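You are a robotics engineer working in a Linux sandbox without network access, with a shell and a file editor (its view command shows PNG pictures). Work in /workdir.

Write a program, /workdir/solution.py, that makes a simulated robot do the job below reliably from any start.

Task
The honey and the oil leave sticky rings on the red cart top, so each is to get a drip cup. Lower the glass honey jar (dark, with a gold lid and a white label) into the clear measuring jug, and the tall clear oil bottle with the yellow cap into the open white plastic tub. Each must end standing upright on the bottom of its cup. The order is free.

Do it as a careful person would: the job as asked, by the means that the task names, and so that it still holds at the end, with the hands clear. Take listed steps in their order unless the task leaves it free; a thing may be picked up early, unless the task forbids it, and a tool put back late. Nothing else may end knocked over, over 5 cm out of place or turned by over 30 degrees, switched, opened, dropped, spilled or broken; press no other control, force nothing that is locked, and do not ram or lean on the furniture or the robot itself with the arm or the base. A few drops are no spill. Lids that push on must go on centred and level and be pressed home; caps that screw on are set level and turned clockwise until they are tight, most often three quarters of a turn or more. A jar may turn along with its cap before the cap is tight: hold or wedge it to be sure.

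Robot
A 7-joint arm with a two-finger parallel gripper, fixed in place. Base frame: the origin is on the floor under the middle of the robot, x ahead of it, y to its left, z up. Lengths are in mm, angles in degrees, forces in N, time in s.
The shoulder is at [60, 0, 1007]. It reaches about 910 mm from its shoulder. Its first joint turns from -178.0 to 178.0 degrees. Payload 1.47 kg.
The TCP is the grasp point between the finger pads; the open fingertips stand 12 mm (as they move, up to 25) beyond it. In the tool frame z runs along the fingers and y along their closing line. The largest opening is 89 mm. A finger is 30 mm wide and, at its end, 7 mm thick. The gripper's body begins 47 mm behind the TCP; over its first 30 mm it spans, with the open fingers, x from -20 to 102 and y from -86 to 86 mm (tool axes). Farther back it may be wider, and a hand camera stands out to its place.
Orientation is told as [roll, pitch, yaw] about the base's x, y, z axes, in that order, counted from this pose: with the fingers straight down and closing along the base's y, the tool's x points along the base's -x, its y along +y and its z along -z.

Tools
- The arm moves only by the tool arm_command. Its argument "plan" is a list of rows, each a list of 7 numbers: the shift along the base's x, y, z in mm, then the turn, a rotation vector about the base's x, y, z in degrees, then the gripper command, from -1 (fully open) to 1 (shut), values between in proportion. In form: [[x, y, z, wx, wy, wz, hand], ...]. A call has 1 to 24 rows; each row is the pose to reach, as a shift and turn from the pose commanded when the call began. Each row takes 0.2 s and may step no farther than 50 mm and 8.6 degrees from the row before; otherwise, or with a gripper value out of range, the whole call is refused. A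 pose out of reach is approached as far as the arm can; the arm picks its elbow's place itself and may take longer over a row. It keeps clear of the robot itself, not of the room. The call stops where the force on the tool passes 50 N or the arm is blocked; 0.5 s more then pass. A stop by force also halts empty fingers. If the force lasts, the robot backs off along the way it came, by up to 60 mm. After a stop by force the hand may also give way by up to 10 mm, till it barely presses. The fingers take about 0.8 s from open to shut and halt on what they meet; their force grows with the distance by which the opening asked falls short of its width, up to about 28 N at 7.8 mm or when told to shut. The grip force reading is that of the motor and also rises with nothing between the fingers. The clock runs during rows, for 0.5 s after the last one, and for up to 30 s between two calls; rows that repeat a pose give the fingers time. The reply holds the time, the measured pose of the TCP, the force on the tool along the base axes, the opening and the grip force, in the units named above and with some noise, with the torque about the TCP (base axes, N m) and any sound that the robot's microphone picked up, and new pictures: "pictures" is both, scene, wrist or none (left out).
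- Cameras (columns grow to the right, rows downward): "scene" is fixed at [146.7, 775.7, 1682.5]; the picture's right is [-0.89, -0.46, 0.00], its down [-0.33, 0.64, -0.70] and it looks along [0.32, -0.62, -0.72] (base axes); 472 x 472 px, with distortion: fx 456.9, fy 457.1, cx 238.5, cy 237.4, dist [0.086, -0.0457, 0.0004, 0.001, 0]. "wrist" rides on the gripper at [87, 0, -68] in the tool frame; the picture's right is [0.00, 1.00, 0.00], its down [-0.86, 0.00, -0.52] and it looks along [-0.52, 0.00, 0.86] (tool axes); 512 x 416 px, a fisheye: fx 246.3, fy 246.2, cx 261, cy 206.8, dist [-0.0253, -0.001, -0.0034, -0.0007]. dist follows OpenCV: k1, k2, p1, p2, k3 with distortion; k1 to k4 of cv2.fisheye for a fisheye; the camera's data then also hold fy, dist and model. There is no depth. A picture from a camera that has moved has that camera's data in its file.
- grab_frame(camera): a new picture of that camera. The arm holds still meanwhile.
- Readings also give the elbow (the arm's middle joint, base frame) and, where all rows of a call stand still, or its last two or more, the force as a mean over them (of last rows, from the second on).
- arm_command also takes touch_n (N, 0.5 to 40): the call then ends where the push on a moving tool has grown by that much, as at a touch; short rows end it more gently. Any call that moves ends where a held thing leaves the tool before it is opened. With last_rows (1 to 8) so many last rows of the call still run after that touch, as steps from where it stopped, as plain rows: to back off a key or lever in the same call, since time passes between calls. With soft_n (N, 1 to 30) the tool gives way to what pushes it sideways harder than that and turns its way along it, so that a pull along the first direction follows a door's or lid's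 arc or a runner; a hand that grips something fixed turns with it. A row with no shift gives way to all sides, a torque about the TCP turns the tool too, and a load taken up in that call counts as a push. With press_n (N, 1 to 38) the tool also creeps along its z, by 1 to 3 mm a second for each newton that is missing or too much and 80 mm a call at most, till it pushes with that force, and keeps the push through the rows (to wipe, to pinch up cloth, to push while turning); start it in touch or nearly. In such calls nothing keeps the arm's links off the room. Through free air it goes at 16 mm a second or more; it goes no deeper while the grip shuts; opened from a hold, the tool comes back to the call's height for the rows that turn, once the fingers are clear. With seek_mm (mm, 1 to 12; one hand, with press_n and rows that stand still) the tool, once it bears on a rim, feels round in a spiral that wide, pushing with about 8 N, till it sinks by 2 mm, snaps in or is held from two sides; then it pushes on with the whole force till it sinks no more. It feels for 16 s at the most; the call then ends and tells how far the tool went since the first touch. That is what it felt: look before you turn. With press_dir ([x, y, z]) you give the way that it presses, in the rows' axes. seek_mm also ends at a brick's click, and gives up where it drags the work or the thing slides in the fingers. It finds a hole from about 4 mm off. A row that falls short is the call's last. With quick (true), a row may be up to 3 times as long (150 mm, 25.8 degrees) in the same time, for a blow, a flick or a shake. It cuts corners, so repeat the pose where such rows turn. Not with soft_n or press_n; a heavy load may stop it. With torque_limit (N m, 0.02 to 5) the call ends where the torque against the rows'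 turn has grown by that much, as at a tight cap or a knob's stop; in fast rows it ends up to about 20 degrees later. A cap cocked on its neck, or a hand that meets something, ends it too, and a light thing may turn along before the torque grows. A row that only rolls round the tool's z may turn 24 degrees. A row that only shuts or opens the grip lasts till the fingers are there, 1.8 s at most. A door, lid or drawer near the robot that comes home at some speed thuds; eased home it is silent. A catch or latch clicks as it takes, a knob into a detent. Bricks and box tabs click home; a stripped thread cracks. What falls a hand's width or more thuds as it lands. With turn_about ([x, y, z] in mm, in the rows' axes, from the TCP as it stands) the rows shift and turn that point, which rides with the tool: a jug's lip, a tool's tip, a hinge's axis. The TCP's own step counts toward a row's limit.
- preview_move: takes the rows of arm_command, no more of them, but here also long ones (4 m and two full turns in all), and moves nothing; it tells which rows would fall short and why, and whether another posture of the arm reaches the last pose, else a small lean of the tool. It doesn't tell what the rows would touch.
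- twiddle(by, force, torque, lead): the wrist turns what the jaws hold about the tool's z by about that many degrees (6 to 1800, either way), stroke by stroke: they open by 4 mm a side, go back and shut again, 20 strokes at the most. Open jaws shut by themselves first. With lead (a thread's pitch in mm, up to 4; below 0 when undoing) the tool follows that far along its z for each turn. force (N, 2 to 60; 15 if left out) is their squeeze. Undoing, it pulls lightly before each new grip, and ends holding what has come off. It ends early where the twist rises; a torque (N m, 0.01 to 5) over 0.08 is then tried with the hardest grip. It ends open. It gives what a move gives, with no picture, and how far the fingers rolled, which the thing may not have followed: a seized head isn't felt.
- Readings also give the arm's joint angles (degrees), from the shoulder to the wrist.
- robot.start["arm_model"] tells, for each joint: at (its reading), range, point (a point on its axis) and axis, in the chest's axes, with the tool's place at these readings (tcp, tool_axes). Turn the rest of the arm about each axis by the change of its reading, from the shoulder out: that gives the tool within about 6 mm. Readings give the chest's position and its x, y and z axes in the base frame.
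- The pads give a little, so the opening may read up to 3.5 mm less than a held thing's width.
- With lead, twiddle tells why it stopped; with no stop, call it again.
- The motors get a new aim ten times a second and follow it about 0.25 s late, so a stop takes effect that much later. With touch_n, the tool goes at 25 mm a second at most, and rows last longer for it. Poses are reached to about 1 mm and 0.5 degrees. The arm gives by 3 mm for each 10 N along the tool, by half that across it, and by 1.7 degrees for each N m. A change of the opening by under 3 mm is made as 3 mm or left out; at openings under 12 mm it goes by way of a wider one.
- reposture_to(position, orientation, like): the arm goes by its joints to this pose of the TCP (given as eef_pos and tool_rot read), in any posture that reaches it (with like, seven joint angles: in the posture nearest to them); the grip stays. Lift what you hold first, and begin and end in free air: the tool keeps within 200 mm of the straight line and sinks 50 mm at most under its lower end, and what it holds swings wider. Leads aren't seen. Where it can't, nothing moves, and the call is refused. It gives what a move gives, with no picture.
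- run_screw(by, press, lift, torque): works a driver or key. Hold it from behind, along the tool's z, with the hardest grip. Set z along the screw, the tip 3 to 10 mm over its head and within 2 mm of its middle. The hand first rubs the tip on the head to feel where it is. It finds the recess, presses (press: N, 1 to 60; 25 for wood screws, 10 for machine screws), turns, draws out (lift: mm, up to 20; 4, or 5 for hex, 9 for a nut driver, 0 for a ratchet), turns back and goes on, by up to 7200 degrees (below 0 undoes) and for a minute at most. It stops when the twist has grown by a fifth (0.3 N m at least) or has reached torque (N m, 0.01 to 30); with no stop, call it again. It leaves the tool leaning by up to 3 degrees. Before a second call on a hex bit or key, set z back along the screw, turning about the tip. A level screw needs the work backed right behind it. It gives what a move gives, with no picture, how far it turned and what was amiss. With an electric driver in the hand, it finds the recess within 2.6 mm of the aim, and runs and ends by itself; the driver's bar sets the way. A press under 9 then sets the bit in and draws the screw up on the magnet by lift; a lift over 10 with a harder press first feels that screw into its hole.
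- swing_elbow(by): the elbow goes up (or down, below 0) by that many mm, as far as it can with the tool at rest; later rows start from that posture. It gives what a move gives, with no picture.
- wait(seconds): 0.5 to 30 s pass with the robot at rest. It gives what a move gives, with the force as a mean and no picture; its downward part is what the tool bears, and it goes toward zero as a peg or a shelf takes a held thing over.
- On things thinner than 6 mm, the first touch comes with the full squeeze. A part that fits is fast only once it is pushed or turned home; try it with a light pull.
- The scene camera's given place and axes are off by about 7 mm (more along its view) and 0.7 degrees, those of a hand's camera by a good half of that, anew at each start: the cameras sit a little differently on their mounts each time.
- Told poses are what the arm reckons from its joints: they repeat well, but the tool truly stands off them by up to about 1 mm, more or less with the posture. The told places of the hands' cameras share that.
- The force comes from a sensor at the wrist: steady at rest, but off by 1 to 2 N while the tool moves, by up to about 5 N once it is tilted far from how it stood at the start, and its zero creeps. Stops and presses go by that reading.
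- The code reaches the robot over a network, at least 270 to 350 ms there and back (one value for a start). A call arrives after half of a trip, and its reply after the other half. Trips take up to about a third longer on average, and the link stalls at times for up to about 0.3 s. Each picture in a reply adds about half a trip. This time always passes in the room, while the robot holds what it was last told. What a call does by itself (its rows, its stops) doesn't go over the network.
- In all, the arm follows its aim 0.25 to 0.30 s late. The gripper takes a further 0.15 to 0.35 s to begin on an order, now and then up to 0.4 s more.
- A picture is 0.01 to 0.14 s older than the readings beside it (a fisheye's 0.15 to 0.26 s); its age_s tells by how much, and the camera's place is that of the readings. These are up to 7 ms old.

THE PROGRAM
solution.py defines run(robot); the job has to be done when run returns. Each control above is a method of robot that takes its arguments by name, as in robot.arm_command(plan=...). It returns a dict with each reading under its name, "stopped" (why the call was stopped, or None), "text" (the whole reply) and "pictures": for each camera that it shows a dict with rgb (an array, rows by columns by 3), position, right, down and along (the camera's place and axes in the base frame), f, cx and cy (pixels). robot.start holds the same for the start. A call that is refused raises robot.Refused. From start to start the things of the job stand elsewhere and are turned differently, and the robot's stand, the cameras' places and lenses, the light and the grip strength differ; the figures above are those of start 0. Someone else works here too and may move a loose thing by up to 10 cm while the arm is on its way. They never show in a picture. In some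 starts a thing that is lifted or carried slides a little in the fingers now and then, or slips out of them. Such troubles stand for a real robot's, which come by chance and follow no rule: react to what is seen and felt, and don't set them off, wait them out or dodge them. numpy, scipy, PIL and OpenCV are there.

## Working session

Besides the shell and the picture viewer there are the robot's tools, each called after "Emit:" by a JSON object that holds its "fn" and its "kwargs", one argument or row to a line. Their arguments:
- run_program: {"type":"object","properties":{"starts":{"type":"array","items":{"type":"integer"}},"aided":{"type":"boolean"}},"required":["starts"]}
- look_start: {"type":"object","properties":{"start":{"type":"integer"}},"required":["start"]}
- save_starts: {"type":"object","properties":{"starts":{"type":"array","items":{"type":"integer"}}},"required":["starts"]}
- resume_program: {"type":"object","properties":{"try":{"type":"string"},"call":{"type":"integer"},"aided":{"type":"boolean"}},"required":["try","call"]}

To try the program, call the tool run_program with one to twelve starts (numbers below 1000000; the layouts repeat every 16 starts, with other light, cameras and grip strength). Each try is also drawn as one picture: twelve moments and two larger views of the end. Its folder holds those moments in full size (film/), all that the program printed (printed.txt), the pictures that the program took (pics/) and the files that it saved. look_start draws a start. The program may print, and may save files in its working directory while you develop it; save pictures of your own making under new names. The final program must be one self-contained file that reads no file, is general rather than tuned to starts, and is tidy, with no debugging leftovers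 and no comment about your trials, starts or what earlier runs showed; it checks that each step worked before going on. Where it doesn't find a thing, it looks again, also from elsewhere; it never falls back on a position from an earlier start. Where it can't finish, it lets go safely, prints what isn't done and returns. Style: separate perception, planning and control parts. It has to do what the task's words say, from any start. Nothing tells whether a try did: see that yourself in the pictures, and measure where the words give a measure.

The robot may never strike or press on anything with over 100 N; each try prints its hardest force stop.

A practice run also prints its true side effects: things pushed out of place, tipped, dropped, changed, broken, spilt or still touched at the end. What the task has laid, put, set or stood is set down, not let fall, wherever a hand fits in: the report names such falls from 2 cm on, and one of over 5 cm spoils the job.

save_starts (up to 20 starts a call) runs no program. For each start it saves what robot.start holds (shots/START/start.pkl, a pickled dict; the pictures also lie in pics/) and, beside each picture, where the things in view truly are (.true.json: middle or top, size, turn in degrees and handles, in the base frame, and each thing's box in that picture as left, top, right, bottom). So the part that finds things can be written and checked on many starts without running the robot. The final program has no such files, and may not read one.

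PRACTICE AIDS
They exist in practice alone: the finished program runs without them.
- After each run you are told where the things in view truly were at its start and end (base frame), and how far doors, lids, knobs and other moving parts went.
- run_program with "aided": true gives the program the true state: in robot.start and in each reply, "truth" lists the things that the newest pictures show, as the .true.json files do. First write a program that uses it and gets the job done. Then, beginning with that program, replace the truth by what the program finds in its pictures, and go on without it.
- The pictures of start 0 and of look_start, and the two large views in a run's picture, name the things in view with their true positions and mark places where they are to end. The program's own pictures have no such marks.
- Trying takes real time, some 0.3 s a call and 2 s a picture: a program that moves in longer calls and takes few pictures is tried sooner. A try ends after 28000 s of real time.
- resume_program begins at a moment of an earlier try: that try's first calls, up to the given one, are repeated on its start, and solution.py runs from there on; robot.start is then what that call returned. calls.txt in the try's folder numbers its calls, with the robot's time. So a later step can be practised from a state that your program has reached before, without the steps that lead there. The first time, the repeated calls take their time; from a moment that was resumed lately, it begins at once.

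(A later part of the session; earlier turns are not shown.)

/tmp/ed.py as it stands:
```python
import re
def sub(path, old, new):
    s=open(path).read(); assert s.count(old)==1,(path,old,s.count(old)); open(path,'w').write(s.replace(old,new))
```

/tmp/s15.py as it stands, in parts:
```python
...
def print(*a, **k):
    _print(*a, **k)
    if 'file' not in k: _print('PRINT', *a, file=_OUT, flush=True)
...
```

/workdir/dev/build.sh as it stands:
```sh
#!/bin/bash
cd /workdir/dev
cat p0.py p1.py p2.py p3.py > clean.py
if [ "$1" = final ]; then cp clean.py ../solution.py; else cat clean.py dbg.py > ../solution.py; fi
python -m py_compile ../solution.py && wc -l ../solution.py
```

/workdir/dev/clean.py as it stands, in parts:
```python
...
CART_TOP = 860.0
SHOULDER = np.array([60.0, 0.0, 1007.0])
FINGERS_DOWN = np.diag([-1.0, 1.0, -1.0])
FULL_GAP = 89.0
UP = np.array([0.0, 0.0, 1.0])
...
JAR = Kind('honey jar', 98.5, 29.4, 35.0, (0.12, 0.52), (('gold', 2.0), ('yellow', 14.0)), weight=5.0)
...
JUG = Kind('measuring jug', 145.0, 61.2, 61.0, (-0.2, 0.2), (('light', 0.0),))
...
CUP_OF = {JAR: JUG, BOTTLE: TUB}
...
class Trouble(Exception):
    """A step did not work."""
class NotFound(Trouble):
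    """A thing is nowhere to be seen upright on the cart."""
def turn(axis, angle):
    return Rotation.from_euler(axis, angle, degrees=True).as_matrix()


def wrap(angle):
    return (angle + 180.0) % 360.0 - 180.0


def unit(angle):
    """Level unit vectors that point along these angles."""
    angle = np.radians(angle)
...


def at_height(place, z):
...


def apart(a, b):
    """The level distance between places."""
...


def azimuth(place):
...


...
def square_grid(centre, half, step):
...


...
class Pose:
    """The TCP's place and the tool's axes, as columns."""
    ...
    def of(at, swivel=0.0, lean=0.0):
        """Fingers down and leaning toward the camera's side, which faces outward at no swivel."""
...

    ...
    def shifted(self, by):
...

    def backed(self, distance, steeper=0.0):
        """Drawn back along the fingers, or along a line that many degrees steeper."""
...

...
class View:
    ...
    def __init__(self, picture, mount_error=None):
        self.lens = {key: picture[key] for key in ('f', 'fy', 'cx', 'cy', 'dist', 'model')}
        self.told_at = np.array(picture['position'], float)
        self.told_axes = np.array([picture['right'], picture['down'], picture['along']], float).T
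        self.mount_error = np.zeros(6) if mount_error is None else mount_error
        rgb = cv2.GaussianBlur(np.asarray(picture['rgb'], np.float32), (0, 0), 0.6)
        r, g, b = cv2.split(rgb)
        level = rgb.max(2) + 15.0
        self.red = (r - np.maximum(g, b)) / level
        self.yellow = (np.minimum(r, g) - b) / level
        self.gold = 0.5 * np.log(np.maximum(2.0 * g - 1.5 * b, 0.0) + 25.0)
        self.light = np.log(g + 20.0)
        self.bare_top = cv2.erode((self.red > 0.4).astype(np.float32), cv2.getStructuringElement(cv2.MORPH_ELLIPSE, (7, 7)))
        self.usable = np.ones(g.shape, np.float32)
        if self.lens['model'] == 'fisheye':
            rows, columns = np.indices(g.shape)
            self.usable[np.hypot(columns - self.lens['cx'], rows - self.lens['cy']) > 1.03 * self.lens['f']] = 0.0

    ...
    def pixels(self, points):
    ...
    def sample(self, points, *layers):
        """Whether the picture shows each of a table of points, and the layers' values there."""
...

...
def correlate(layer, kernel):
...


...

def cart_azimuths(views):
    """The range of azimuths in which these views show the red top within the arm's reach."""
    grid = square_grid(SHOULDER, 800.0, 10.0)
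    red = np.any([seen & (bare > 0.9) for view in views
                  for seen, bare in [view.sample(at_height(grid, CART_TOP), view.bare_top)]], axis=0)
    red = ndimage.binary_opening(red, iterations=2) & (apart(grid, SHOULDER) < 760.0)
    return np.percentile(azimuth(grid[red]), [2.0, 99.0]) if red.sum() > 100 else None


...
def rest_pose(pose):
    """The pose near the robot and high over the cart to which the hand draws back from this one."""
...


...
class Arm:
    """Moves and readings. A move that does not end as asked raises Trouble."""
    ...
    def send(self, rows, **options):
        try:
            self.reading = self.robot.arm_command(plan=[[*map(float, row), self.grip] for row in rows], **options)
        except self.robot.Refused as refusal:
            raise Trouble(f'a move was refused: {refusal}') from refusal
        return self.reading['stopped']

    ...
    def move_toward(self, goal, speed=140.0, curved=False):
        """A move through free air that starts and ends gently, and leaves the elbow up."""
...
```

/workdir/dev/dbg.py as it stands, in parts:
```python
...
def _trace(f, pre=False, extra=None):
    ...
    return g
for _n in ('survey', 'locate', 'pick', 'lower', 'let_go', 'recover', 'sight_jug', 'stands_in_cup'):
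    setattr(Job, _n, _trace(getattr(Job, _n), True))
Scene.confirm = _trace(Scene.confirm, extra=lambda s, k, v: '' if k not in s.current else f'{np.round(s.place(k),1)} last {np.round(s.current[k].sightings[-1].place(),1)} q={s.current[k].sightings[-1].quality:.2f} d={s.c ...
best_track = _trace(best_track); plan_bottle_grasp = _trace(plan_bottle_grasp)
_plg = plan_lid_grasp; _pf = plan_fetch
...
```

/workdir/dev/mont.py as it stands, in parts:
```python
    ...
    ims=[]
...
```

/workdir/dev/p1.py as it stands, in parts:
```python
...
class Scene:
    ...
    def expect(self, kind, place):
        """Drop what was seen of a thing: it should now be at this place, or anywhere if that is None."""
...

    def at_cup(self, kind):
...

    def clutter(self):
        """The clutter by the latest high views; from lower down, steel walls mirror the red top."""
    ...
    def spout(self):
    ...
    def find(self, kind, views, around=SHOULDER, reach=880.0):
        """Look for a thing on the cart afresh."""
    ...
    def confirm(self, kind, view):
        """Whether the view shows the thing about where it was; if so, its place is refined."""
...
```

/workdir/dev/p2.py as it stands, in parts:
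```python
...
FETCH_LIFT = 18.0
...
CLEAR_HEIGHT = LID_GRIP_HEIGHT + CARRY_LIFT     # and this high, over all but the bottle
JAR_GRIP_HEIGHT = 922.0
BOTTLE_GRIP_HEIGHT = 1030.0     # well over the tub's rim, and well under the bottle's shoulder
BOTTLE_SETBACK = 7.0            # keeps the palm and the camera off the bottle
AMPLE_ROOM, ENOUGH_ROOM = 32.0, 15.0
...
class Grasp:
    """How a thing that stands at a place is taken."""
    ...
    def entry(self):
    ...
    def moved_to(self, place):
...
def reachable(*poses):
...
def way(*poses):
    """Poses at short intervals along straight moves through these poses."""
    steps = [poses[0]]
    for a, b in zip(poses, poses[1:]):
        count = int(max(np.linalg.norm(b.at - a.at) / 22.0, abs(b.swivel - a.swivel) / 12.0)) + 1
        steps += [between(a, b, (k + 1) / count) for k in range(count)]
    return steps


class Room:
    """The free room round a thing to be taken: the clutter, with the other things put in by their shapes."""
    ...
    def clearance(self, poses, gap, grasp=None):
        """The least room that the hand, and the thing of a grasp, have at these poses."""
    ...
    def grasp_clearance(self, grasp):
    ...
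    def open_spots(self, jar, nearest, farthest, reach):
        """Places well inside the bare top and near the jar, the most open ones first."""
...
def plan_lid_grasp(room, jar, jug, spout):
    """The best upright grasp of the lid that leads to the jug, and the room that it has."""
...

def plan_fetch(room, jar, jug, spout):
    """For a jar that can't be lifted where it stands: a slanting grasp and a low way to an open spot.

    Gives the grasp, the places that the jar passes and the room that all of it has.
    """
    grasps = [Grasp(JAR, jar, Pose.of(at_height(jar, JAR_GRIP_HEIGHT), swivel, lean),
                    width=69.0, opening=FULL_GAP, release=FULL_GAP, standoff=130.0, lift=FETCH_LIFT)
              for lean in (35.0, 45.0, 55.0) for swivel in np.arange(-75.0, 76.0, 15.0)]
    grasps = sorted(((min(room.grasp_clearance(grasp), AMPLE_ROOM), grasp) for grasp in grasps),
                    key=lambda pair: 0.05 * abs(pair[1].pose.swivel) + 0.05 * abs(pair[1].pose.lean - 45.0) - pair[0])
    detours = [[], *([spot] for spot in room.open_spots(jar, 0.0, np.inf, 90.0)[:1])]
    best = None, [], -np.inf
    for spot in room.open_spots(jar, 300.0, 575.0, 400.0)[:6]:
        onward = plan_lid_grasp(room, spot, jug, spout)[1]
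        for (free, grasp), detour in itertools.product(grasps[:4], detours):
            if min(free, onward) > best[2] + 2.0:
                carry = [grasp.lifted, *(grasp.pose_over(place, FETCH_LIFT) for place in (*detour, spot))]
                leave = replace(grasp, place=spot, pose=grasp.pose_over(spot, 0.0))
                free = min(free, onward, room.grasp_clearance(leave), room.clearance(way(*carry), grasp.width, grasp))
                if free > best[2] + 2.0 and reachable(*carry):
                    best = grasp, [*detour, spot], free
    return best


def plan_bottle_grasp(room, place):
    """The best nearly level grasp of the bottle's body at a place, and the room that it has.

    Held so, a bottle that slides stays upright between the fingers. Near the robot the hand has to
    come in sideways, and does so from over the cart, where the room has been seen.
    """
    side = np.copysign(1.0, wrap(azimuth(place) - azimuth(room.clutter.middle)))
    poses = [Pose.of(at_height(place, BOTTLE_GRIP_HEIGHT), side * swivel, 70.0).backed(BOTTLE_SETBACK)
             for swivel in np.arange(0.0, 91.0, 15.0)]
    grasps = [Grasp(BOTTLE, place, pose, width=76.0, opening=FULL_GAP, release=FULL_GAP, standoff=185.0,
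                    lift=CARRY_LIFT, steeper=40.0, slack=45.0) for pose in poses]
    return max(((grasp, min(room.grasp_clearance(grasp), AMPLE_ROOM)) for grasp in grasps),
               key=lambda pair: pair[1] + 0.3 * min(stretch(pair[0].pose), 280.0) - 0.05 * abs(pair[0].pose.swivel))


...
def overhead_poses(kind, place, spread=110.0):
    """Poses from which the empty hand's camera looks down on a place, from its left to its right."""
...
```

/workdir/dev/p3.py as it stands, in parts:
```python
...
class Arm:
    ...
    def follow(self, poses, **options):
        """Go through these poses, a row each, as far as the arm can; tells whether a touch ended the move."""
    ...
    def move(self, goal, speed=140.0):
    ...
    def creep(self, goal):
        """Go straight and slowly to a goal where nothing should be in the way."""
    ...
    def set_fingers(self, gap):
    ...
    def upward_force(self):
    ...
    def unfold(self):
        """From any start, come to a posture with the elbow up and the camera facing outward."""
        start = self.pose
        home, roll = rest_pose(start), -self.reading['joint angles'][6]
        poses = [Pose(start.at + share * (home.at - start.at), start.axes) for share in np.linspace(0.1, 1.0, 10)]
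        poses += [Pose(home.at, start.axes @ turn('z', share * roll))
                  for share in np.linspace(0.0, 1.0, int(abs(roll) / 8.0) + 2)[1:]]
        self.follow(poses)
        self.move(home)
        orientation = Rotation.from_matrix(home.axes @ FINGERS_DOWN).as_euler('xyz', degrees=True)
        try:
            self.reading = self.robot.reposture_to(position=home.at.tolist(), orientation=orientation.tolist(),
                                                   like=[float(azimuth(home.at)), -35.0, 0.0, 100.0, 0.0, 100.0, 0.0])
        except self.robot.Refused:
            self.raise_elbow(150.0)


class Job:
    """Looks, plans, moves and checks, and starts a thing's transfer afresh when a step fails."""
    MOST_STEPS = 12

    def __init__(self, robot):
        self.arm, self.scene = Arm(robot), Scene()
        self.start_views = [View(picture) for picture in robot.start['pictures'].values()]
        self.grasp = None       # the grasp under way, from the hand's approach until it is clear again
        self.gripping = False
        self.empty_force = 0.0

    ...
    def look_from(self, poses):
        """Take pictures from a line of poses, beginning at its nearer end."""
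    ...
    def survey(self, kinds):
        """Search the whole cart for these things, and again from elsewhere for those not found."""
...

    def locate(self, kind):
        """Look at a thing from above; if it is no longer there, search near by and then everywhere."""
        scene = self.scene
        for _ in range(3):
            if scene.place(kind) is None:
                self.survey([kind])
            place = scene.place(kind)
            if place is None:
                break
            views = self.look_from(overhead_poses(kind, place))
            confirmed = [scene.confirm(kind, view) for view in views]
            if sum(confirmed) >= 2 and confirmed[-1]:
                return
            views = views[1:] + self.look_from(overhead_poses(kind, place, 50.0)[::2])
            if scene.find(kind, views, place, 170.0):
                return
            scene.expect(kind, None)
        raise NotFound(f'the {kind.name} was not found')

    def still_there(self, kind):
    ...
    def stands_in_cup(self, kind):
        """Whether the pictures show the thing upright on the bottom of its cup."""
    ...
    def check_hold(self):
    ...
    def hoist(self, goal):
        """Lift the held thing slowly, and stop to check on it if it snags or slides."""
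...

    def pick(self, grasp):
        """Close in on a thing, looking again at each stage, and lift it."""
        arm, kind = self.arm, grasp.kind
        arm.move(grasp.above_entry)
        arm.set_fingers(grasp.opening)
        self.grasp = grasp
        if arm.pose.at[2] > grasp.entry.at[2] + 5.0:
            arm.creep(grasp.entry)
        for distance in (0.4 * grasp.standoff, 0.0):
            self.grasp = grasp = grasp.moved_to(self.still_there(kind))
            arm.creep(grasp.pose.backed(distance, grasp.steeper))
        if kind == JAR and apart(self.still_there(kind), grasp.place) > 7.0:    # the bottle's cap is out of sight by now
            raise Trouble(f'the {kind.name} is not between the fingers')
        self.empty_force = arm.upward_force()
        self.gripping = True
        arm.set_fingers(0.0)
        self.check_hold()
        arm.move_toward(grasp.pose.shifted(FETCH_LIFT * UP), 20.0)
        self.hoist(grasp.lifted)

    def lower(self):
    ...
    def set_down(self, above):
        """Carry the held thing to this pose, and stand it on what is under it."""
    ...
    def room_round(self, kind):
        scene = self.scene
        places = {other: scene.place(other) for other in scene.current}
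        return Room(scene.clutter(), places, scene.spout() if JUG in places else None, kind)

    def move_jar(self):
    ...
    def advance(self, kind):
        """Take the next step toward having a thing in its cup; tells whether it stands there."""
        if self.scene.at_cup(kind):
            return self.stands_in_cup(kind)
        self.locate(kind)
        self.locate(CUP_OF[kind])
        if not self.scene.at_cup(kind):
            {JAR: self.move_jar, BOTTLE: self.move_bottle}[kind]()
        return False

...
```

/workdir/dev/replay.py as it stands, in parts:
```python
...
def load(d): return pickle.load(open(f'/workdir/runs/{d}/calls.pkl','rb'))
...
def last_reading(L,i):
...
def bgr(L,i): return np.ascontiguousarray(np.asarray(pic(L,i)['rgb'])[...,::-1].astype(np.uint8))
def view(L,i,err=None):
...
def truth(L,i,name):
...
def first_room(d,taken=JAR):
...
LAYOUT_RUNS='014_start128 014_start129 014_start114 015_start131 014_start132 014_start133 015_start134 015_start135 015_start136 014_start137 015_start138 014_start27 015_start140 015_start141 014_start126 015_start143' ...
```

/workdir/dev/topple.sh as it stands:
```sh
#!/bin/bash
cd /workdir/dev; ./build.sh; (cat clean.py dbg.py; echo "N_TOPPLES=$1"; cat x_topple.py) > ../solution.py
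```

```bash
cd /workdir; grep -E "^   #(3[5-9]|[4-7][0-9]|8[0-7]) (arm|swing|repo)|>> (pick|loc|let)" runs/026_start176/trace.txt | sed -E 's/ F=\[[^]]*\]//; s/arm_command//' | cut -c1-125 | head -48; python - <<'E'
import sys; sys.path.insert(0,'/workdir/dev')
from replay import *
L=load('026_start176')
for i in (72,74,75): print(L[i][2]['elbow'], L[i][2]['text'][:300] if i==74 else '')
E
```

```text
>> locate  honey jar
>> locate  measuring jug
>> pick  Grasp([597.   50.3] sw=60 lean=55)
   #35  n=16 t=59.6 p=[552.3, -45.9, 1128.2] gap=88.9 q=[81, -69, -68, 111, -21, 64, -52] ez=1131 
   #36 swing_elbow n=0 t=61.7 p=[552.6, -46.7, 1128.7] gap=88.9 q=[57, -15, -77, 109, 42, 74, -97] ez=1293 
   #37  n=3 t=63.2 p=[552.4, -46.3, 1128.7] gap=88.9 q=[57, -15, -77, 109, 42, 74, -97] ez=1293 
   #38  n=24 t=68.9 p=[552.3, -46.0, 1010.8] gap=88.9 q=[75, -17, -96, 120, 44, 62, -110] ez=1285 
   #39  n=3 t=70.4 p=[552.6, -46.6, 997.0] gap=88.9 q=[78, -19, -98, 122, 43, 60, -110] ez=1282 
   #41  n=16 t=75.0 p=[579.0, 11.8, 951.7] gap=88.9 q=[94, -25, -104, 125, 43, 46, -110] ez=1267 
   #43  n=11 t=78.7 p=[597.3, 51.7, 922.1] gap=88.9 q=[105, -30, -109, 125, 43, 37, -110] ez=1251 
   #46  n=3 t=82.7 p=[597.2, 51.6, 922.3] gap=67.1 q=[105, -30, -109, 125, 43, 37, -110] ez=1251 
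   #47  n=6 t=84.7 p=[596.4, 50.6, 939.5] gap=67.1 q=[103, -28, -107, 124, 44, 39, -109] ez=1259 
   #49  n=1 t=87.2 p=[596.5, 51.0, 939.7] gap=67.1 q=[103, -28, -107, 124, 44, 39, -109] ez=1259 
   #50  n=13 t=90.7 p=[620.2, -79.7, 940.0] gap=67.1 q=[98, -30, -114, 118, 42, 40, -106] ez=1250 
   #51  n=2 t=92.0 p=[620.0, -80.2, 939.9] gap=67.1 q=[98, -30, -114, 119, 42, 39, -106] ez=1250 
   #52  n=20 t=96.4 p=[620.6, -79.6, 922.7] gap=67.1 q=[99, -32, -115, 119, 42, 37, -108] ez=1243 stopped in row 17: the forc
>> let_go 
   #53  n=3 t=98.5 p=[620.2, -80.0, 922.5] gap=88.9 q=[99, -32, -115, 119, 42, 37, -108] ez=1242 
   #54  n=12 t=101.8 p=[554.6, -163.7, 996.5] gap=88.9 q=[77, -21, -108, 117, 42, 59, -108] ez=1274 
   #55  n=6 t=104.0 p=[554.9, -162.4, 1128.8] gap=88.9 q=[66, -10, -100, 103, 46, 76, -99] ez=1294 
   #56  n=3 t=105.5 p=[554.8, -162.7, 1128.4] gap=88.9 q=[66, -10, -100, 103, 46, 76, -99] ez=1294 
>> locate  honey jar
   #57  n=16 t=109.6 p=[528.6, -162.3, 1199.7] gap=88.9 q=[67, 56, -131, 109, 66, 84, -41] ez=1197 
   #58 swing_elbow n=0 t=111.5 p=[528.3, -162.7, 1199.6] gap=88.9 q=[121, 25, -149, 113, 21, 55, -15] ez=1292 
   #60  n=6 t=114.1 p=[601.5, -76.7, 1200.2] gap=88.9 q=[123, 16, -138, 104, 16, 52, -11] ez=1300 
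   #62  n=6 t=116.9 p=[555.5, 25.1, 1199.8] gap=88.9 q=[132, 28, -142, 112, 27, 57, -19] ez=1285 
   #64  n=3 t=118.9 p=[563.2, -27.1, 1201.0] gap=88.9 q=[129, 25, -143, 111, 25, 56, -17] ez=1290 
   #66  n=5 t=121.5 p=[551.9, -114.6, 1199.4] gap=88.9 q=[124, 24, -146, 112, 21, 54, -14] ez=1292 
>> locate  measuring jug
   #68  n=10 t=125.0 p=[352.5, -5.0, 1199.8] gap=88.9 q=[136, 54, -162, 123, 25, 89, -26] ez=1221 
   #70  n=5 t=126.7 p=[355.7, -1.5, 1200.1] gap=88.9 q=[136, 54, -162, 123, 26, 88, -26] ez=1221 
   #72  n=8 t=128.3 p=[355.6, -1.5, 1200.0] gap=88.9 q=[136, 54, -162, 123, 26, 88, -26] ez=1221 
>> pick  Grasp([620.7 -79.9] sw=-120 lean=0)
   #74  n=24 t=132.8 p=[377.4, -8.3, 1193.0] gap=88.9 q=[130, 51, -156, 121, 26, 87, -17] ez=1227 stopped in row 7: the arm w
>> locate  honey jar
   #76  n=8 t=137.6 p=[554.9, 25.2, 1199.9] gap=88.9 q=[126, 31, -138, 112, 32, 59, -22] ez=1279 
   #78  n=6 t=140.3 p=[601.5, -76.7, 1200.8] gap=88.9 q=[116, 17, -133, 104, 21, 54, -14] ez=1297 
   #80  n=6 t=142.9 p=[527.9, -162.8, 1199.1] gap=88.9 q=[114, 27, -145, 113, 25, 56, -18] ez=1288 
>> locate  measuring jug
   #82  n=10 t=146.4 p=[354.4, -6.0, 1200.4] gap=88.9 q=[136, 54, -162, 123, 25, 88, -25] ez=1221 
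   #84  n=5 t=148.0 p=[357.4, -0.9, 1200.7] gap=88.9 q=[136, 54, -162, 123, 26, 88, -26] ez=1221 
   #86  n=8 t=149.7 p=[357.3, -1.0, 1200.7] gap=88.9 q=[136, 54, -162, 123, 26, 88, -26] ez=1221 
>> pick  Grasp([620.8 -80.1] sw=-120 lean=0)
>> let_go 
>> locate  honey jar
>> locate  measuring jug
>> pick  Grasp([622.3 -80.5] sw=-120 lean=0)
>> let_go 
[-78.0, 154.0, 1221.0] 
[-53.1, 165.1, 1227.1] t: 132.8
eef_pos: [377.4, -8.3, 1193.0]
tool_rot: [-0.1, 20.9, 169.4]
ft_force: [-1.5, 0.3, 0.6]
wrist_torque: [-0.05, -0.19, 0.01]
finger_gap: 88.9
grasp_force: 0.0
joint angles: [130.3, 51.4, -156.3, 120.9, 25.6, 87.2, -17.1]
elbow: [-53.1, 165.1, 1227.1]
joints allow a turn about the tool's z of:
[-52.9, 166.0, 1227.1] 
```

```bash
cd /workdir/dev; cat > t24.py <<'E'
from replay import *
ims=[]
for d in ('026_start179','026_start180'):
    L=load(d); n=next(i for i,(a,k,r) in enumerate(L) if any(t['name']=='honey jar' and abs(t['centre'][2]-895)<2 for t in r.get('truth',[]) or []))
    c=truth(L,n+8,'honey jar')[0]; idx=[i for i in range(n,len(L)) if L[i][0]=='grab_frame'][:3]
    print(c,[t for t in L[idx[1]][2]['truth'] if t['name'] in('lid','honey jar')])
    row=[]
    for i in idx:
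        v=view(L,i); p=v.pixels(c).round().astype(int); im=np.pad(bgr(L,i),((80,80),(80,80),(0,0)))[p[1]+10:p[1]+150,p[0]+10:p[0]+150]
        row.append(cv2.resize(im,None,fx=2,fy=2,interpolation=cv2.INTER_CUBIC))
    red=np.pad(v.red,80)[p[1]+10:p[1]+150,p[0]+10:p[0]+150]; row.append(cv2.resize(cv2.cvtColor(np.clip(red*300,0,255).astype(np.uint8),cv2.COLOR_GRAY2BGR),None,fx=2,fy=2))
    ims.append(np.hstack(row))
cv2.imwrite('/workdir/w/t20.png',np.vstack(ims))
E
python t24.py; cd ..; for f in runs/02[26]*/trace.txt; do echo "$f maxJ3 $(grep -o 'q=\[[^]]*\]' $f | tr -d 'q=[] ' | awk -F, '{a=$3<0?-$3:$3; if(a>m)m=a; l=$3} END{print m, l}')"; done
```

```text
[517.   3. 895.] [{'name': 'honey jar', 'centre': [517.0, 3.0, 895.0], 'size': [70.0, 70.0, 96.0], 'yaw': -125.0, 'tilt': 90, 'foot_top_z': [848.0, 942.0]}, {'name': 'lid', 'centre': [481.0, 28.0, 895.0], 'size': [60.0, 59.0, 14.0], 'yaw': -125.0, 'tilt': 90, 'foot_top_z': [855.0, 935.0]}]
[505.  32. 895.] [{'name': 'honey jar', 'centre': [505.0, 32.0, 895.0], 'size': [70.0, 70.0, 96.0], 'yaw': 42.0, 'tilt': 90, 'foot_top_z': [859.0, 931.0]}, {'name': 'lid', 'centre': [476.0, 65.0, 895.0], 'size': [60.0, 59.0, 14.0], 'yaw': 42.0, 'tilt': 90, 'foot_top_z': [865.0, 925.0]}]
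runs/022_start122/trace.txt maxJ3 107 45
runs/022_start146/trace.txt maxJ3 49 13
runs/022_start27/trace.txt maxJ3 93 18
runs/022_start9/trace.txt maxJ3 37 17
runs/026_start176/trace.txt maxJ3 175 168
runs/026_start177/trace.txt maxJ3 57 22
runs/026_start179/trace.txt maxJ3 158 23
runs/026_start180/trace.txt maxJ3 164 16
runs/026_start181/trace.txt maxJ3 58 12
runs/026_start182/trace.txt maxJ3 65 44
```

View /workdir/w/t20.png

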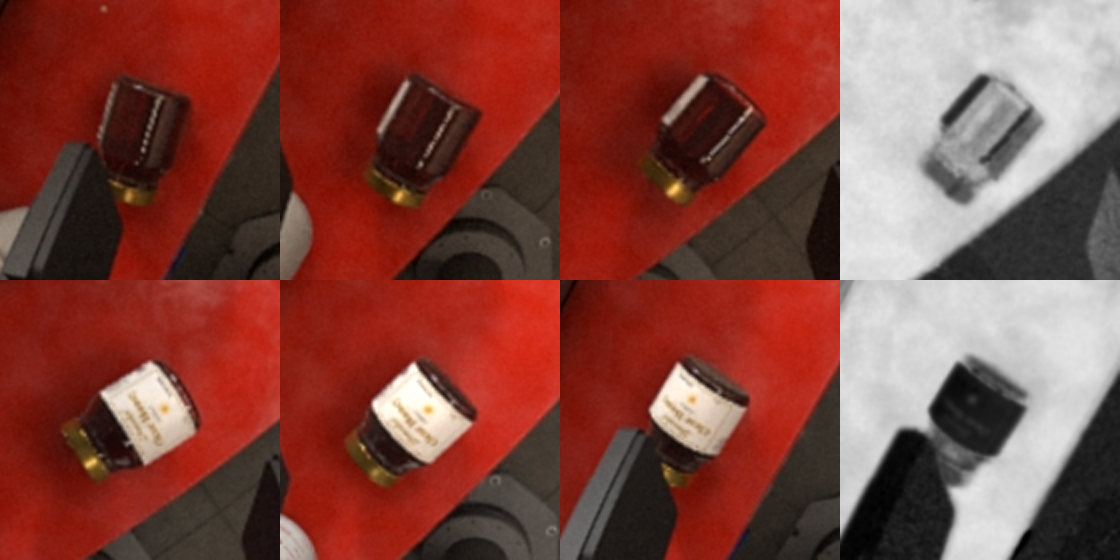

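```bash
cd /workdir
cat > dev/x_post.py <<'E'

def run(robot):
    arm=Arm(robot); print(arm.reading['joint angles'])
    home=rest_pose(arm.pose); arm.move_toward(home,curved=True); print(arm.reading['joint angles'],arm.reading['elbow'])
    o=Rotation.from_matrix(home.axes @ FINGERS_DOWN).as_euler('xyz', degrees=True)
    try:
        r=robot.reposture_to(position=home.at.tolist(), orientation=o.tolist(),like=[float(azimuth(home.at)), -35.0, 0.0, 100.0, 0.0, 100.0, 0.0]); print(r['joint angles'],r['t'],r['stopped'])
    except robot.Refused as e: print(e)
E
cat dev/clean.py dev/x_post.py > solution.py
```

```text
(no output)
```

Emit:
{"fn": "resume_program", "kwargs": {
  "try": "026_start176",
  "call": 66
}}

```text
start 176: the program ran to its end; ended at 129 s after 2 calls; force stops 0; side effects: none; picture: runs/027_start176/film.png
truly, at the start (base frame, mm): honey jar middle [597.0, 50.0, 908.0], turned -99.0 degrees; measuring jug middle [405.0, 105.0, 932.0], turned 145.0 degrees; sunflower oil bottle middle [457.0, 594.0, 993.0], turned -123.0 degrees; water tub middle [400.0, 371.0, 910.0], turned -144.0 degrees; yellow oil cap middle [457.0, 594.0, 1122.0], turned -123.0 degrees
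truly, at the end (base frame, mm): honey jar middle [621.0, -81.0, 908.0], turned -112.0 degrees; measuring jug middle [405.0, 105.0, 932.0], turned 145.0 degrees; sunflower oil bottle middle [457.0, 594.0, 993.0], turned -123.0 degrees; water tub middle [400.0, 371.0, 910.0], turned -144.0 degrees; lid middle [621.0, -81.0, 952.0], turned -112.0 degrees
truly, parts that move: thermostat dial turns from 0 (shut) to 240 (open) degrees: 0 at the start, 0 to 0 on the way, 0 at the end
[123.5, 24.0, -146.0, 111.8, 21.3, 54.1, -14.5]
[126.8, 36.7, -162.9, 94.8, 17.2, 105.8, -18.1] [-8.0, 117.0, 1272.0]
[-12.5, -32.9, -0.2, 95.3, -0.4, 102.6, 0.5] 129.2 None
```

```bash
cd /workdir/dev; mkdir -p v5; cp p?.py v5/; python - <<'E'
import sys; sys.path.insert(0,'/tmp')
from ed import sub
# ---- perception
sub('p1.py', """        self.red = (r - np.maximum(g, b)) / level
""", """        self.glow = r - np.maximum(g, b)
        self.red = self.glow / level
""")
sub('p1.py', """def cart_azimuths(views):
""", '''def find_lying_jar(views, around, reach):
    """The middle of a jar that lies near a place, and the direction of its lid; None if none lies there.

    Seen on the level of its axis it is a patch of its own profile, duller than the top and golden at one end.
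    """
    step = 2.0
    grid = square_grid(around, reach + 80.0, step)
    count, dull, golden = np.zeros((3, *grid.shape[:2]))
    for view in views:
        seen, glow, yellow = view.sample(at_height(grid, CART_TOP + JAR.body_radius), view.glow, view.yellow)
        count += seen
        dull += seen * np.interp(glow / max(np.percentile(glow * seen, 95.0), 20.0), (0.3, 0.6), (1.0, 0.0))
        golden += seen * np.interp(yellow, (0.08, 0.23), (0.0, 1.0))
    dull, golden = dull / np.maximum(count, 1.0), golden / np.maximum(count, 1.0)
    cells = square_grid((0.0, 0.0), 80.0, step)
    best, best_score = None, 0.75
    for direction in np.arange(0.0, 360.0, 4.0):
        along, across, _ = np.moveaxis(at_height(cells, 0.0) @ turn('z', direction), -1, 0)
        radius = np.interp(along, (20.0, 32.0), (JAR.body_radius, JAR.top_radius))
        outside = np.maximum(np.abs(across) - radius, np.abs(along - 2.0) - JAR.height / 2)
        inside, border = outside < 0.0, (outside > 4.0) & (outside < 14.0)
        lid, body = inside & (along > 36.0), inside & (along < 25.0)
        score = (correlate(dull, inside / inside.sum() - border / border.sum())
                 + 0.5 * correlate(golden, lid / lid.sum() - body / body.sum())) * (apart(grid, around) <= reach)
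        if score.max() > best_score:
            best, best_score = (grid.reshape(-1, 2)[score.argmax()], direction), score.max()
    return best


def cart_azimuths(views):
''')
E
./build.sh; sed 's/best, best_score = None, 0.75/best, best_score = None, 0.0/; s/^    return best\n\n\ndef cart_az//' clean.py | python -c "
import sys; s=sys.stdin.read(); s=s.replace('direction), score.max()\n    return best','direction), score.max()\n    return best,best_score'); open('cleanx.py','w').write(s)"
cat > t25.py <<'E'
from replay import *
import cleanx,time,glob
for d in sorted(x.split('/')[-1] for a in sys.argv[1:] for x in glob.glob(f'/workdir/runs/{a}*')):
    L=load(d); idx=[i for i in range(len(L)) if L[i][0]=='grab_frame']; res=[]
    def lying(i): return any(t['name']=='honey jar' and abs(t['centre'][2]-895)<2 for t in L[i][2].get('truth',[]) or [])
    ly=[i for i in idx if lying(i)]
    if ly:
        c=truth(L,ly[1],'honey jar')[0]; lid=truth(L,ly[1],'lid')[0]; a=np.degrees(np.arctan2(*(lid-c)[1::-1]))
        for sel in (ly[:3],ly[1:5],ly[1:2],ly[5:12]):
            t=time.time(); (p,dr),s=cleanx.find_lying_jar([view(L,i) for i in sel],c+[60,-50,0],200.); e=(p-c[:2])
            res.append(f'{s:.2f} al{e@unit(a)[:2]:.0f} ac{e@unit(a+90)[:2]:.0f} a{wrap(dr-a):.0f}')
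    c=truth(L,idx[8],'honey jar')[0]; n=next(i for i in idx if last_reading(L,i)['eef_pos'][2]<1205)
    k=idx.index(n); neg=[cleanx.find_lying_jar([view(L,i) for i in idx[k+j:k+j+3]],c,200.)[1] for j in (0,3)]
    print(d,' | '.join(res),'neg',np.round(neg,2))
print(time.time()-t)
E
python t25.py 026 022
```

```text
1254 ../solution.py
022_start122  neg [0.67 0.82]
022_start146  neg [0.66 0.8 ]
022_start27  neg [1.03 1.07]
022_start9  neg [0.71 0.92]
026_start176  neg [0.72 0.8 ]
026_start177  neg [0.73 0.73]
026_start179 1.31 al2 ac-3 a3 | 1.34 al2 ac-3 a3 | 1.35 al4 ac-2 a3 | 1.20 al-5 ac-3 a3 neg [0.69 0.76]
026_start180 1.21 al12 ac-5 a1 | 1.25 al13 ac-6 a1 | 1.27 al14 ac-5 a1 | 1.13 al6 ac-2 a1 neg [0.68 0.94]
026_start181  neg [0.76 0.77]
026_start182  neg [0.72 0.77]
5.203046798706055
```

```bash
cd /workdir/dev; cat > t26.py <<'E'
from replay import *
ims=[]
for d in sys.argv[1:]:
    L=load(d); idx=[i for i in range(len(L)) if L[i][0]=='grab_frame']
    ly=[i for i in idx if any(t['name']=='honey jar' and abs(t['centre'][2]-895)<2 for t in L[i][2].get('truth',[]) or [])]
    c=truth(L,ly[1],'honey jar')[0]; lid=truth(L,ly[1],'lid')[0]; a=np.degrees(np.arctan2(*(lid-c)[1::-1]))
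    pts=c+at_height(square_grid((0,0),90,1.),0.)@turn('z',a).T; row=[];row2=[]
    for i in ly[:5]:
        v=view(L,i); seen,glow,y=v.sample(pts,v.glow,v.yellow); ref=np.percentile(v.sample(at_height(square_grid(c,280,4.),895.),v.glow)[1],95)
        im=cv2.remap(bgr(L,i),v.pixels(pts).astype(np.float32),None,cv2.INTER_LINEAR); cv2.rectangle(im,(55,42),(125,141),(0,255,0),1); row.append(im)
        row2.append(cv2.applyColorMap(np.clip(glow/ref*255,0,255).astype(np.uint8),cv2.COLORMAP_JET))
    ims+= [np.hstack(row),np.hstack(row2)]
cv2.imwrite('/workdir/w/t20.png',np.vstack(ims))
E
python t26.py 026_start179 026_start180
```

```text
(no output)
```

View /workdir/w/t20.png

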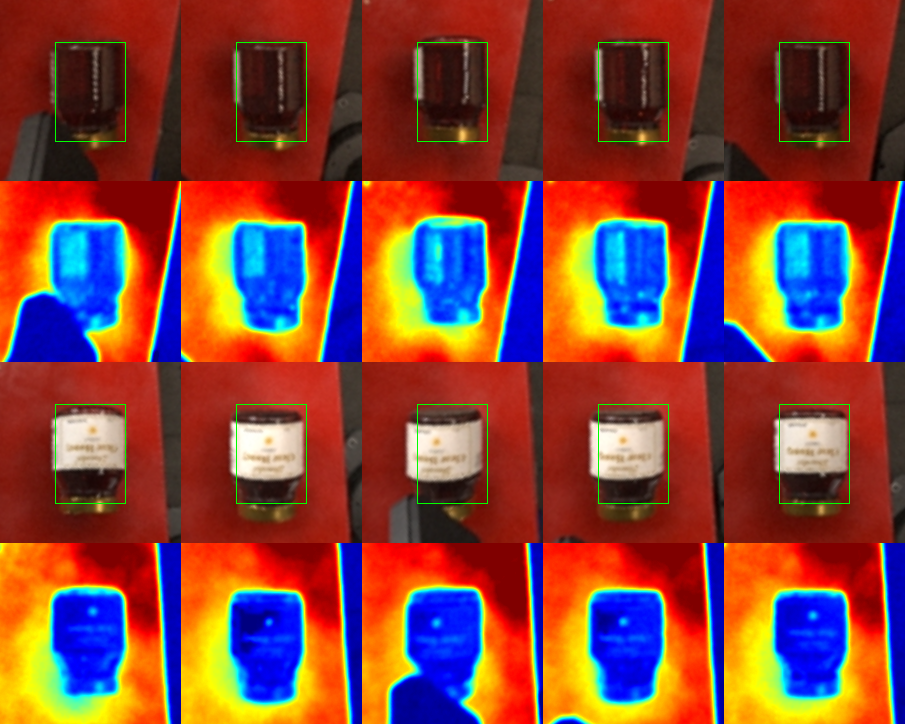

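```bash
cd /workdir/dev; python - <<'E'
import sys; sys.path.insert(0,'/tmp')
from ed import sub
sub('p1.py', "np.abs(along - 2.0) - JAR.height / 2)", "np.abs(along - 2.0) - 0.55 * JAR.height)")
sub('p1.py', "inside & (along > 36.0)", "inside & (along > 40.0)")
sub('p1.py', "best, best_score = None, 0.75", "best, best_score = None, 1.0")
sub('p1.py', """    step = 2.0
    grid = square_grid(around, reach + 80.0, step)
    count""", """    step = 2.5
    grid = square_grid(around, reach + 80.0, step)
    count""")
# ---- planning
sub('p2.py', """abs(b.swivel - a.swivel) / 12.0)) + 1""", """np.hypot(b.swivel - a.swivel, b.lean - a.lean) / 12.0)) + 1""")
sub('p2.py', """JAR_GRIP_HEIGHT = 922.0
""", """JAR_GRIP_HEIGHT = 922.0
TURNING_HEIGHT = 955.0      # held this high by its body, the jar can be turned over
""")
sub('p2.py', """def plan_fetch(room, jar, jug, spout):
""", '''def body_grasp(place, pose, lift):
    return Grasp(JAR, place, pose, width=69.0, opening=FULL_GAP, release=FULL_GAP, standoff=130.0, lift=lift)


def plan_fetch(room, jar, jug, spout):
''')
sub('p2.py', """    grasps = [Grasp(JAR, jar, Pose.of(at_height(jar, JAR_GRIP_HEIGHT), swivel, lean),
                    width=69.0, opening=FULL_GAP, release=FULL_GAP, standoff=130.0, lift=FETCH_LIFT)
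""", """    grasps = [body_grasp(jar, Pose.of(at_height(jar, JAR_GRIP_HEIGHT), swivel, lean), FETCH_LIFT)
""")
sub('p2.py', """def plan_bottle_grasp(room, place):
""", '''def lying_grasp(place, direction, facing, lean):
    """A grasp of the lying jar, with the camera on its lid's side (facing 1) or on its bottom's (-1)."""
    at = at_height(place, CART_TOP + JAR.body_radius) + (JAR_GRIP_HEIGHT - CART_TOP - 48.0) * unit(direction)
    pose = Pose.of(at, direction + 90.0 * (1.0 - facing) - azimuth(at), lean)
    return body_grasp(place, pose, TURNING_HEIGHT - at[2])


def plan_righting(room, jar, direction):
    """For a jar that lies on its side: how it is taken, and how it is left at an open spot; None if it can't be.

    A quarter turn about the closing line stands it up. If only other grasps have room, it is
    laid down again where and how one that allows this turn has.
    """
    righting = ((1.0, -30.0), (1.0, -15.0), (-1.0, 55.0))
    others = ((1.0, 15.0), (1.0, 45.0), (-1.0, 20.0), (-1.0, -15.0))
    spots = room.open_spots(jar, 330.0, 540.0, 400.0)[:6]

    def free(grasp):
        return min(room.grasp_clearance(grasp), AMPLE_ROOM) if abs(grasp.pose.swivel) < 150.0 else -np.inf

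    def ways_to_stand(facing, lean):
        for spot, swivel in itertools.product(spots, np.arange(-60.0, 61.0, 30.0)):
            pose = Pose.of(at_height(spot, JAR_GRIP_HEIGHT), swivel, lean + 90.0 * facing)
            yield body_grasp(spot, pose, TURNING_HEIGHT - JAR_GRIP_HEIGHT), AMPLE_ROOM

    def ways_to_lay(facing, lean):
        for spot, turned in itertools.product(spots, np.arange(0.0, 360.0, 30.0)):
            yield lying_grasp(spot, turned, facing, lean), max(free(lying_grasp(spot, turned, *hold)) for hold in righting)

    for holds, ways_to_leave in ((righting, ways_to_stand), (others, ways_to_lay)):
        best, best_merit = None, 0.0
        for facing, lean in holds:
            take = lying_grasp(jar, direction, facing, lean)
            upright = body_grasp(jar, Pose.of(at_height(jar, JAR_GRIP_HEIGHT), 0.0, lean + 90.0 * facing), 0.0)
            for leave, onward in ways_to_leave(facing, lean) if free(take) > 0.0 else ():
                carry = way(take.lifted, leave.lifted)
                merit = min(free(take), free(leave), onward, room.clearance(carry, take.width, upright))
                merit *= 1.0 - 0.015 * len(carry)
                if merit > best_merit and reachable(*carry):
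                    best, best_merit = (take, leave), merit
        if best:
            return best
    return None


def plan_bottle_grasp(room, place):
''')
# ---- control
sub('p3.py', """        self.follow(poses)
        self.move(home)
        orientation""", """        self.follow(poses)
        self.untwist(home)

    def untwist(self, home):
        \"\"\"Go to a pose in free air, and there bring the joints to their plainest posture.\"\"\"
        self.move_toward(home, curved=True)
        orientation""")
sub('p3.py', """    def locate(self, kind):
        \"\"\"Look at a thing from above; if it is no longer there, search near by and then everywhere.\"\"\"
        scene = self.scene
        for _ in range(3):
            if scene.place(kind) is None:
                self.survey([kind])
            place = scene.place(kind)
            if place is None:
                break
            views = self.look_from(overhead_poses(kind, place))
            confirmed = [scene.confirm(kind, view) for view in views]
            if sum(confirmed) >= 2 and confirmed[-1]:
                return
            views = views[1:] + self.look_from(overhead_poses(kind, place, 50.0)[::2])
            if scene.find(kind, views, place, 170.0):
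                return
            scene.expect(kind, None)
        raise NotFound(f'the {kind.name} was not found')
""", """    def spot(self, kind):
        \"\"\"Look from above where a thing should stand, and near by; tells whether it is seen.\"\"\"
        scene, place = self.scene, self.scene.place(kind)
        if place is None:
            return False
        views = self.look_from(overhead_poses(kind, place))
        confirmed = [scene.confirm(kind, view) for view in views]
        if sum(confirmed) >= 2 and confirmed[-1]:
            return True
        views = views[1:] + self.look_from(overhead_poses(kind, place, 50.0)[::2])
        return scene.find(kind, views, place, 170.0)

    def search(self, kind):
        \"\"\"Find a thing that is not where it was.\"\"\"
        for _ in range(2):
            self.scene.expect(kind, None)
            self.survey([kind])
            if self.spot(kind):
                return
        raise NotFound(f'the {kind.name} was not found')

    def locate(self, kind):
        if not self.spot(kind):
            self.search(kind)

    def spot_lying_jar(self):
        \"\"\"The place and direction of the jar, if it has fallen over near where it should stand.\"\"\"
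        place = self.scene.place(JAR)
        lying = None if place is None else find_lying_jar(self.scene.views[-5:], place, 220.0)
        return lying and find_lying_jar(self.look_from(overhead_poses(JAR, lying[0], 70.0)), lying[0], 60.0)
""")
sub('p3.py', """    def pick(self, grasp):
        \"\"\"Close in on a thing, looking again at each stage, and lift it.\"\"\"
        arm, kind = self.arm, grasp.kind
        arm.move(grasp.above_entry)
        arm.set_fingers(grasp.opening)
        self.grasp = grasp
        if arm.pose.at[2] > grasp.entry.at[2] + 5.0:
            arm.creep(grasp.entry)
        for distance in (0.4 * grasp.standoff, 0.0):
            self.grasp = grasp = grasp.moved_to(self.still_there(kind))
            arm.creep(grasp.pose.backed(distance, grasp.steeper))
        if kind == JAR and apart(self.still_there(kind), grasp.place) > 7.0:    # the bottle's cap is out of sight by now
            raise Trouble(f'the {kind.name} is not between the fingers')
        self.empty_force = arm.upward_force()
        self.gripping = True
        arm.set_fingers(0.0)
        self.check_hold()
        arm.move_toward(grasp.pose.shifted(FETCH_LIFT * UP), 20.0)
        self.hoist(grasp.lifted)
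""", """    def approach(self, grasp):
        \"\"\"Bring the open hand to the entry of a grasp.\"\"\"
        arm = self.arm
        arm.move(grasp.above_entry)
        arm.set_fingers(grasp.opening)
        self.grasp = grasp
        if arm.pose.at[2] > grasp.entry.at[2] + 5.0:
            arm.creep(grasp.entry)

    def grip_and_lift(self):
        arm, grasp = self.arm, self.grasp
        self.empty_force = arm.upward_force()
        self.gripping = True
        arm.set_fingers(0.0)
        self.check_hold()
        arm.move_toward(grasp.pose.shifted(FETCH_LIFT * UP), 20.0)
        self.hoist(grasp.lifted)

    def pick(self, grasp):
        \"\"\"Close in on a standing thing, looking again at each stage, and lift it.\"\"\"
        kind = grasp.kind
        self.approach(grasp)
        for distance in (0.4 * grasp.standoff, 0.0):
            self.grasp = grasp = grasp.moved_to(self.still_there(kind))
            self.arm.creep(grasp.pose.backed(distance, grasp.steeper))
        if kind == JAR and apart(self.still_there(kind), grasp.place) > 7.0:    # the bottle's cap is out of sight
            raise Trouble(f'the {kind.name} is not between the fingers')
        self.grip_and_lift()
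""")
sub('p3.py', """        places = {other: scene.place(other) for other in scene.current}
        return Room(scene.clutter(), places, scene.spout() if JUG in places else None, kind)
""", """        places = {other: scene.place(other) for other in (kind, *scene.current)}
        return Room(scene.clutter(), places, scene.spout() if JUG in places else None, kind)

    def right_jar(self, place, direction):
        \"\"\"Stand the fallen jar up again at an open spot, or lay it there so that it can be.\"\"\"
        self.scene.expect(JAR, place)
        plan = plan_righting(self.room_round(JAR), place, direction)
        if plan is None:
            raise Trouble(f'there is no room to stand the fallen {JAR.name} up')
        take, leave = plan
        self.approach(take)
        self.arm.creep(take.pose)
        self.grip_and_lift()
        self.grasp = leave
        self.set_down(leave.lifted)
""")
sub('p3.py', """        if self.scene.at_cup(kind):
            return self.stands_in_cup(kind)
        self.locate(kind)
        self.locate(CUP_OF[kind])
""", """        if self.arm.is_twisted():
            self.arm.untwist(rest_pose(self.arm.pose))
        if self.scene.at_cup(kind):
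            return self.stands_in_cup(kind)
        if not self.spot(kind):
            lying = kind == JAR and self.spot_lying_jar()
            if lying:
                self.right_jar(*lying)
                return False
            self.search(kind)
        self.locate(CUP_OF[kind])
""")
sub('p3.py', """    def untwist(self, home):
""", """    def is_twisted(self):
        \"\"\"Whether the upper arm has rolled so far that the elbow can't stay up.\"\"\"
        return abs(self.reading['joint angles'][2]) > 85.0

    def untwist(self, home):
""")
sub('p3.py', "MOST_STEPS = 12", "MOST_STEPS = 16")
sub('dbg.py', "('survey', 'locate', 'pick',", "('survey', 'spot', 'right_jar', 'approach',")
sub('dbg.py', "best_track = _trace(best_track);", "best_track = _trace(best_track); find_lying_jar = _trace(find_lying_jar); plan_righting = _trace(plan_righting);")
E
./build.sh; cat > t27.py <<'E'
from replay import *
import time
for k,d in enumerate(LAYOUT_RUNS):
    r,P,sp=first_room(d); jar=P[JAR]; spot=jar
    g,free=plan_lid_grasp(r,jar,P[JUG],sp)
    if free<ENOUGH_ROOM:
        f,pl,ff=plan_fetch(r,jar,P[JUG],sp); spot=pl[-1]; g,f2=plan_lid_grasp(r,spot,P[JUG],sp)
    s=f'L{k}'
    for side in (1,-1):
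        y=side*g.pose.axes[:2,1]; p=spot+88*y; a=np.degrees(np.arctan2(y[1],y[0])); t=time.time(); pl=plan_righting(r,p,a)
        s+=f' | r{apart(p,SHOULDER):.0f} jug{apart(p,P[JUG]):.0f} a{wrap(a-azimuth(p)):.0f}: '
        if pl: tk,lv=pl; s+=f"{'STAND' if lv.pose.at[2]>910 else 'lay'} {tk.pose.swivel:.0f}/{tk.pose.lean:.0f}>{lv.pose.swivel:.0f}/{lv.pose.lean:.0f} f{r.grasp_clearance(tk):.0f} by{apart(lv.place,p):.0f}"
        else: s+='NONE'
        s+=f' {time.time()-t:.1f}s'
    print(s,flush=True)
E
python t27.py
```

```text
1352 ../solution.py
L0 | r426 jug100 a144: NONE 0.0s | r578 jug274 a-26: NONE 0.5s
L1 | r373 jug79 a161: NONE 0.0s | r543 jug244 a-13: NONE 0.0s
L2 | r436 jug151 a144: lay -37/-15>96/-15 f14 by46 0.4s | r588 jug322 a-26: lay -25/15>-84/15 f14 by146 0.7s
L3 | r469 jug195 a145: STAND 144/-15>60/75 f1 by33 0.1s | r621 jug361 a-26: lay -25/15>-84/15 f14 by116 0.7s
L4 | r443 jug192 a127: lay -55/-15>-61/-15 f14 by60 1.2s | r566 jug367 a-39: lay -38/15>-84/15 f14 by60 1.2s
L5 | r367 jug107 a143: NONE 0.0s | r519 jug277 a-25: lay -24/15>-78/15 f8 by33 0.9s
L6 | r407 jug120 a144: lay -37/-15>-59/-15 f8 by127 0.4s | r558 jug284 a-25: lay -25/15>-56/15 f14 by58 0.8s
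L7 | r443 jug152 a127: lay -55/-15>-36/-15 f14 by40 0.4s | r566 jug317 a-39: lay -38/15>-93/15 f14 by148 1.2s
L8 | r488 jug205 a145: STAND 144/-15>60/75 f0 by23 0.1s | r640 jug374 a-26: lay -26/15>-108/15 f14 by142 0.7s
L9 | r617 jug427 a-26: lay -25/15>-78/15 f14 by126 0.8s | r465 jug254 a145: STAND 144/-15>60/75 f14 by45 0.1s
L10 | r447 jug146 a144: lay -37/-15>-89/-15 f14 by60 0.4s | r599 jug309 a-26: lay -25/15>-84/15 f14 by88 0.7s
L11 | r482 jug190 a145: lay -36/-15>-66/-15 f14 by8 1.1s | r633 jug366 a-26: lay -25/15>-90/15 f14 by108 0.7s
L12 | r449 jug264 a162: lay -18/20>-31/20 f14 by31 0.7s | r619 jug420 a-13: NONE 0.0s
L13 | r412 jug124 a144: lay -37/-15>-78/-15 f9 by157 0.4s | r564 jug284 a-26: lay -25/15>-50/15 f11 by61 0.3s
L14 | r479 jug264 a145: STAND 144/-15>60/75 f14 by54 0.1s | r631 jug439 a-26: lay -25/15>-78/15 f14 by116 0.8s
L15 | r387 jug151 a143: lay -38/-15>-56/-15 f14 by100 0.4s | r538 jug314 a-25: lay -25/15>-52/15 f14 by55 0.7s
```

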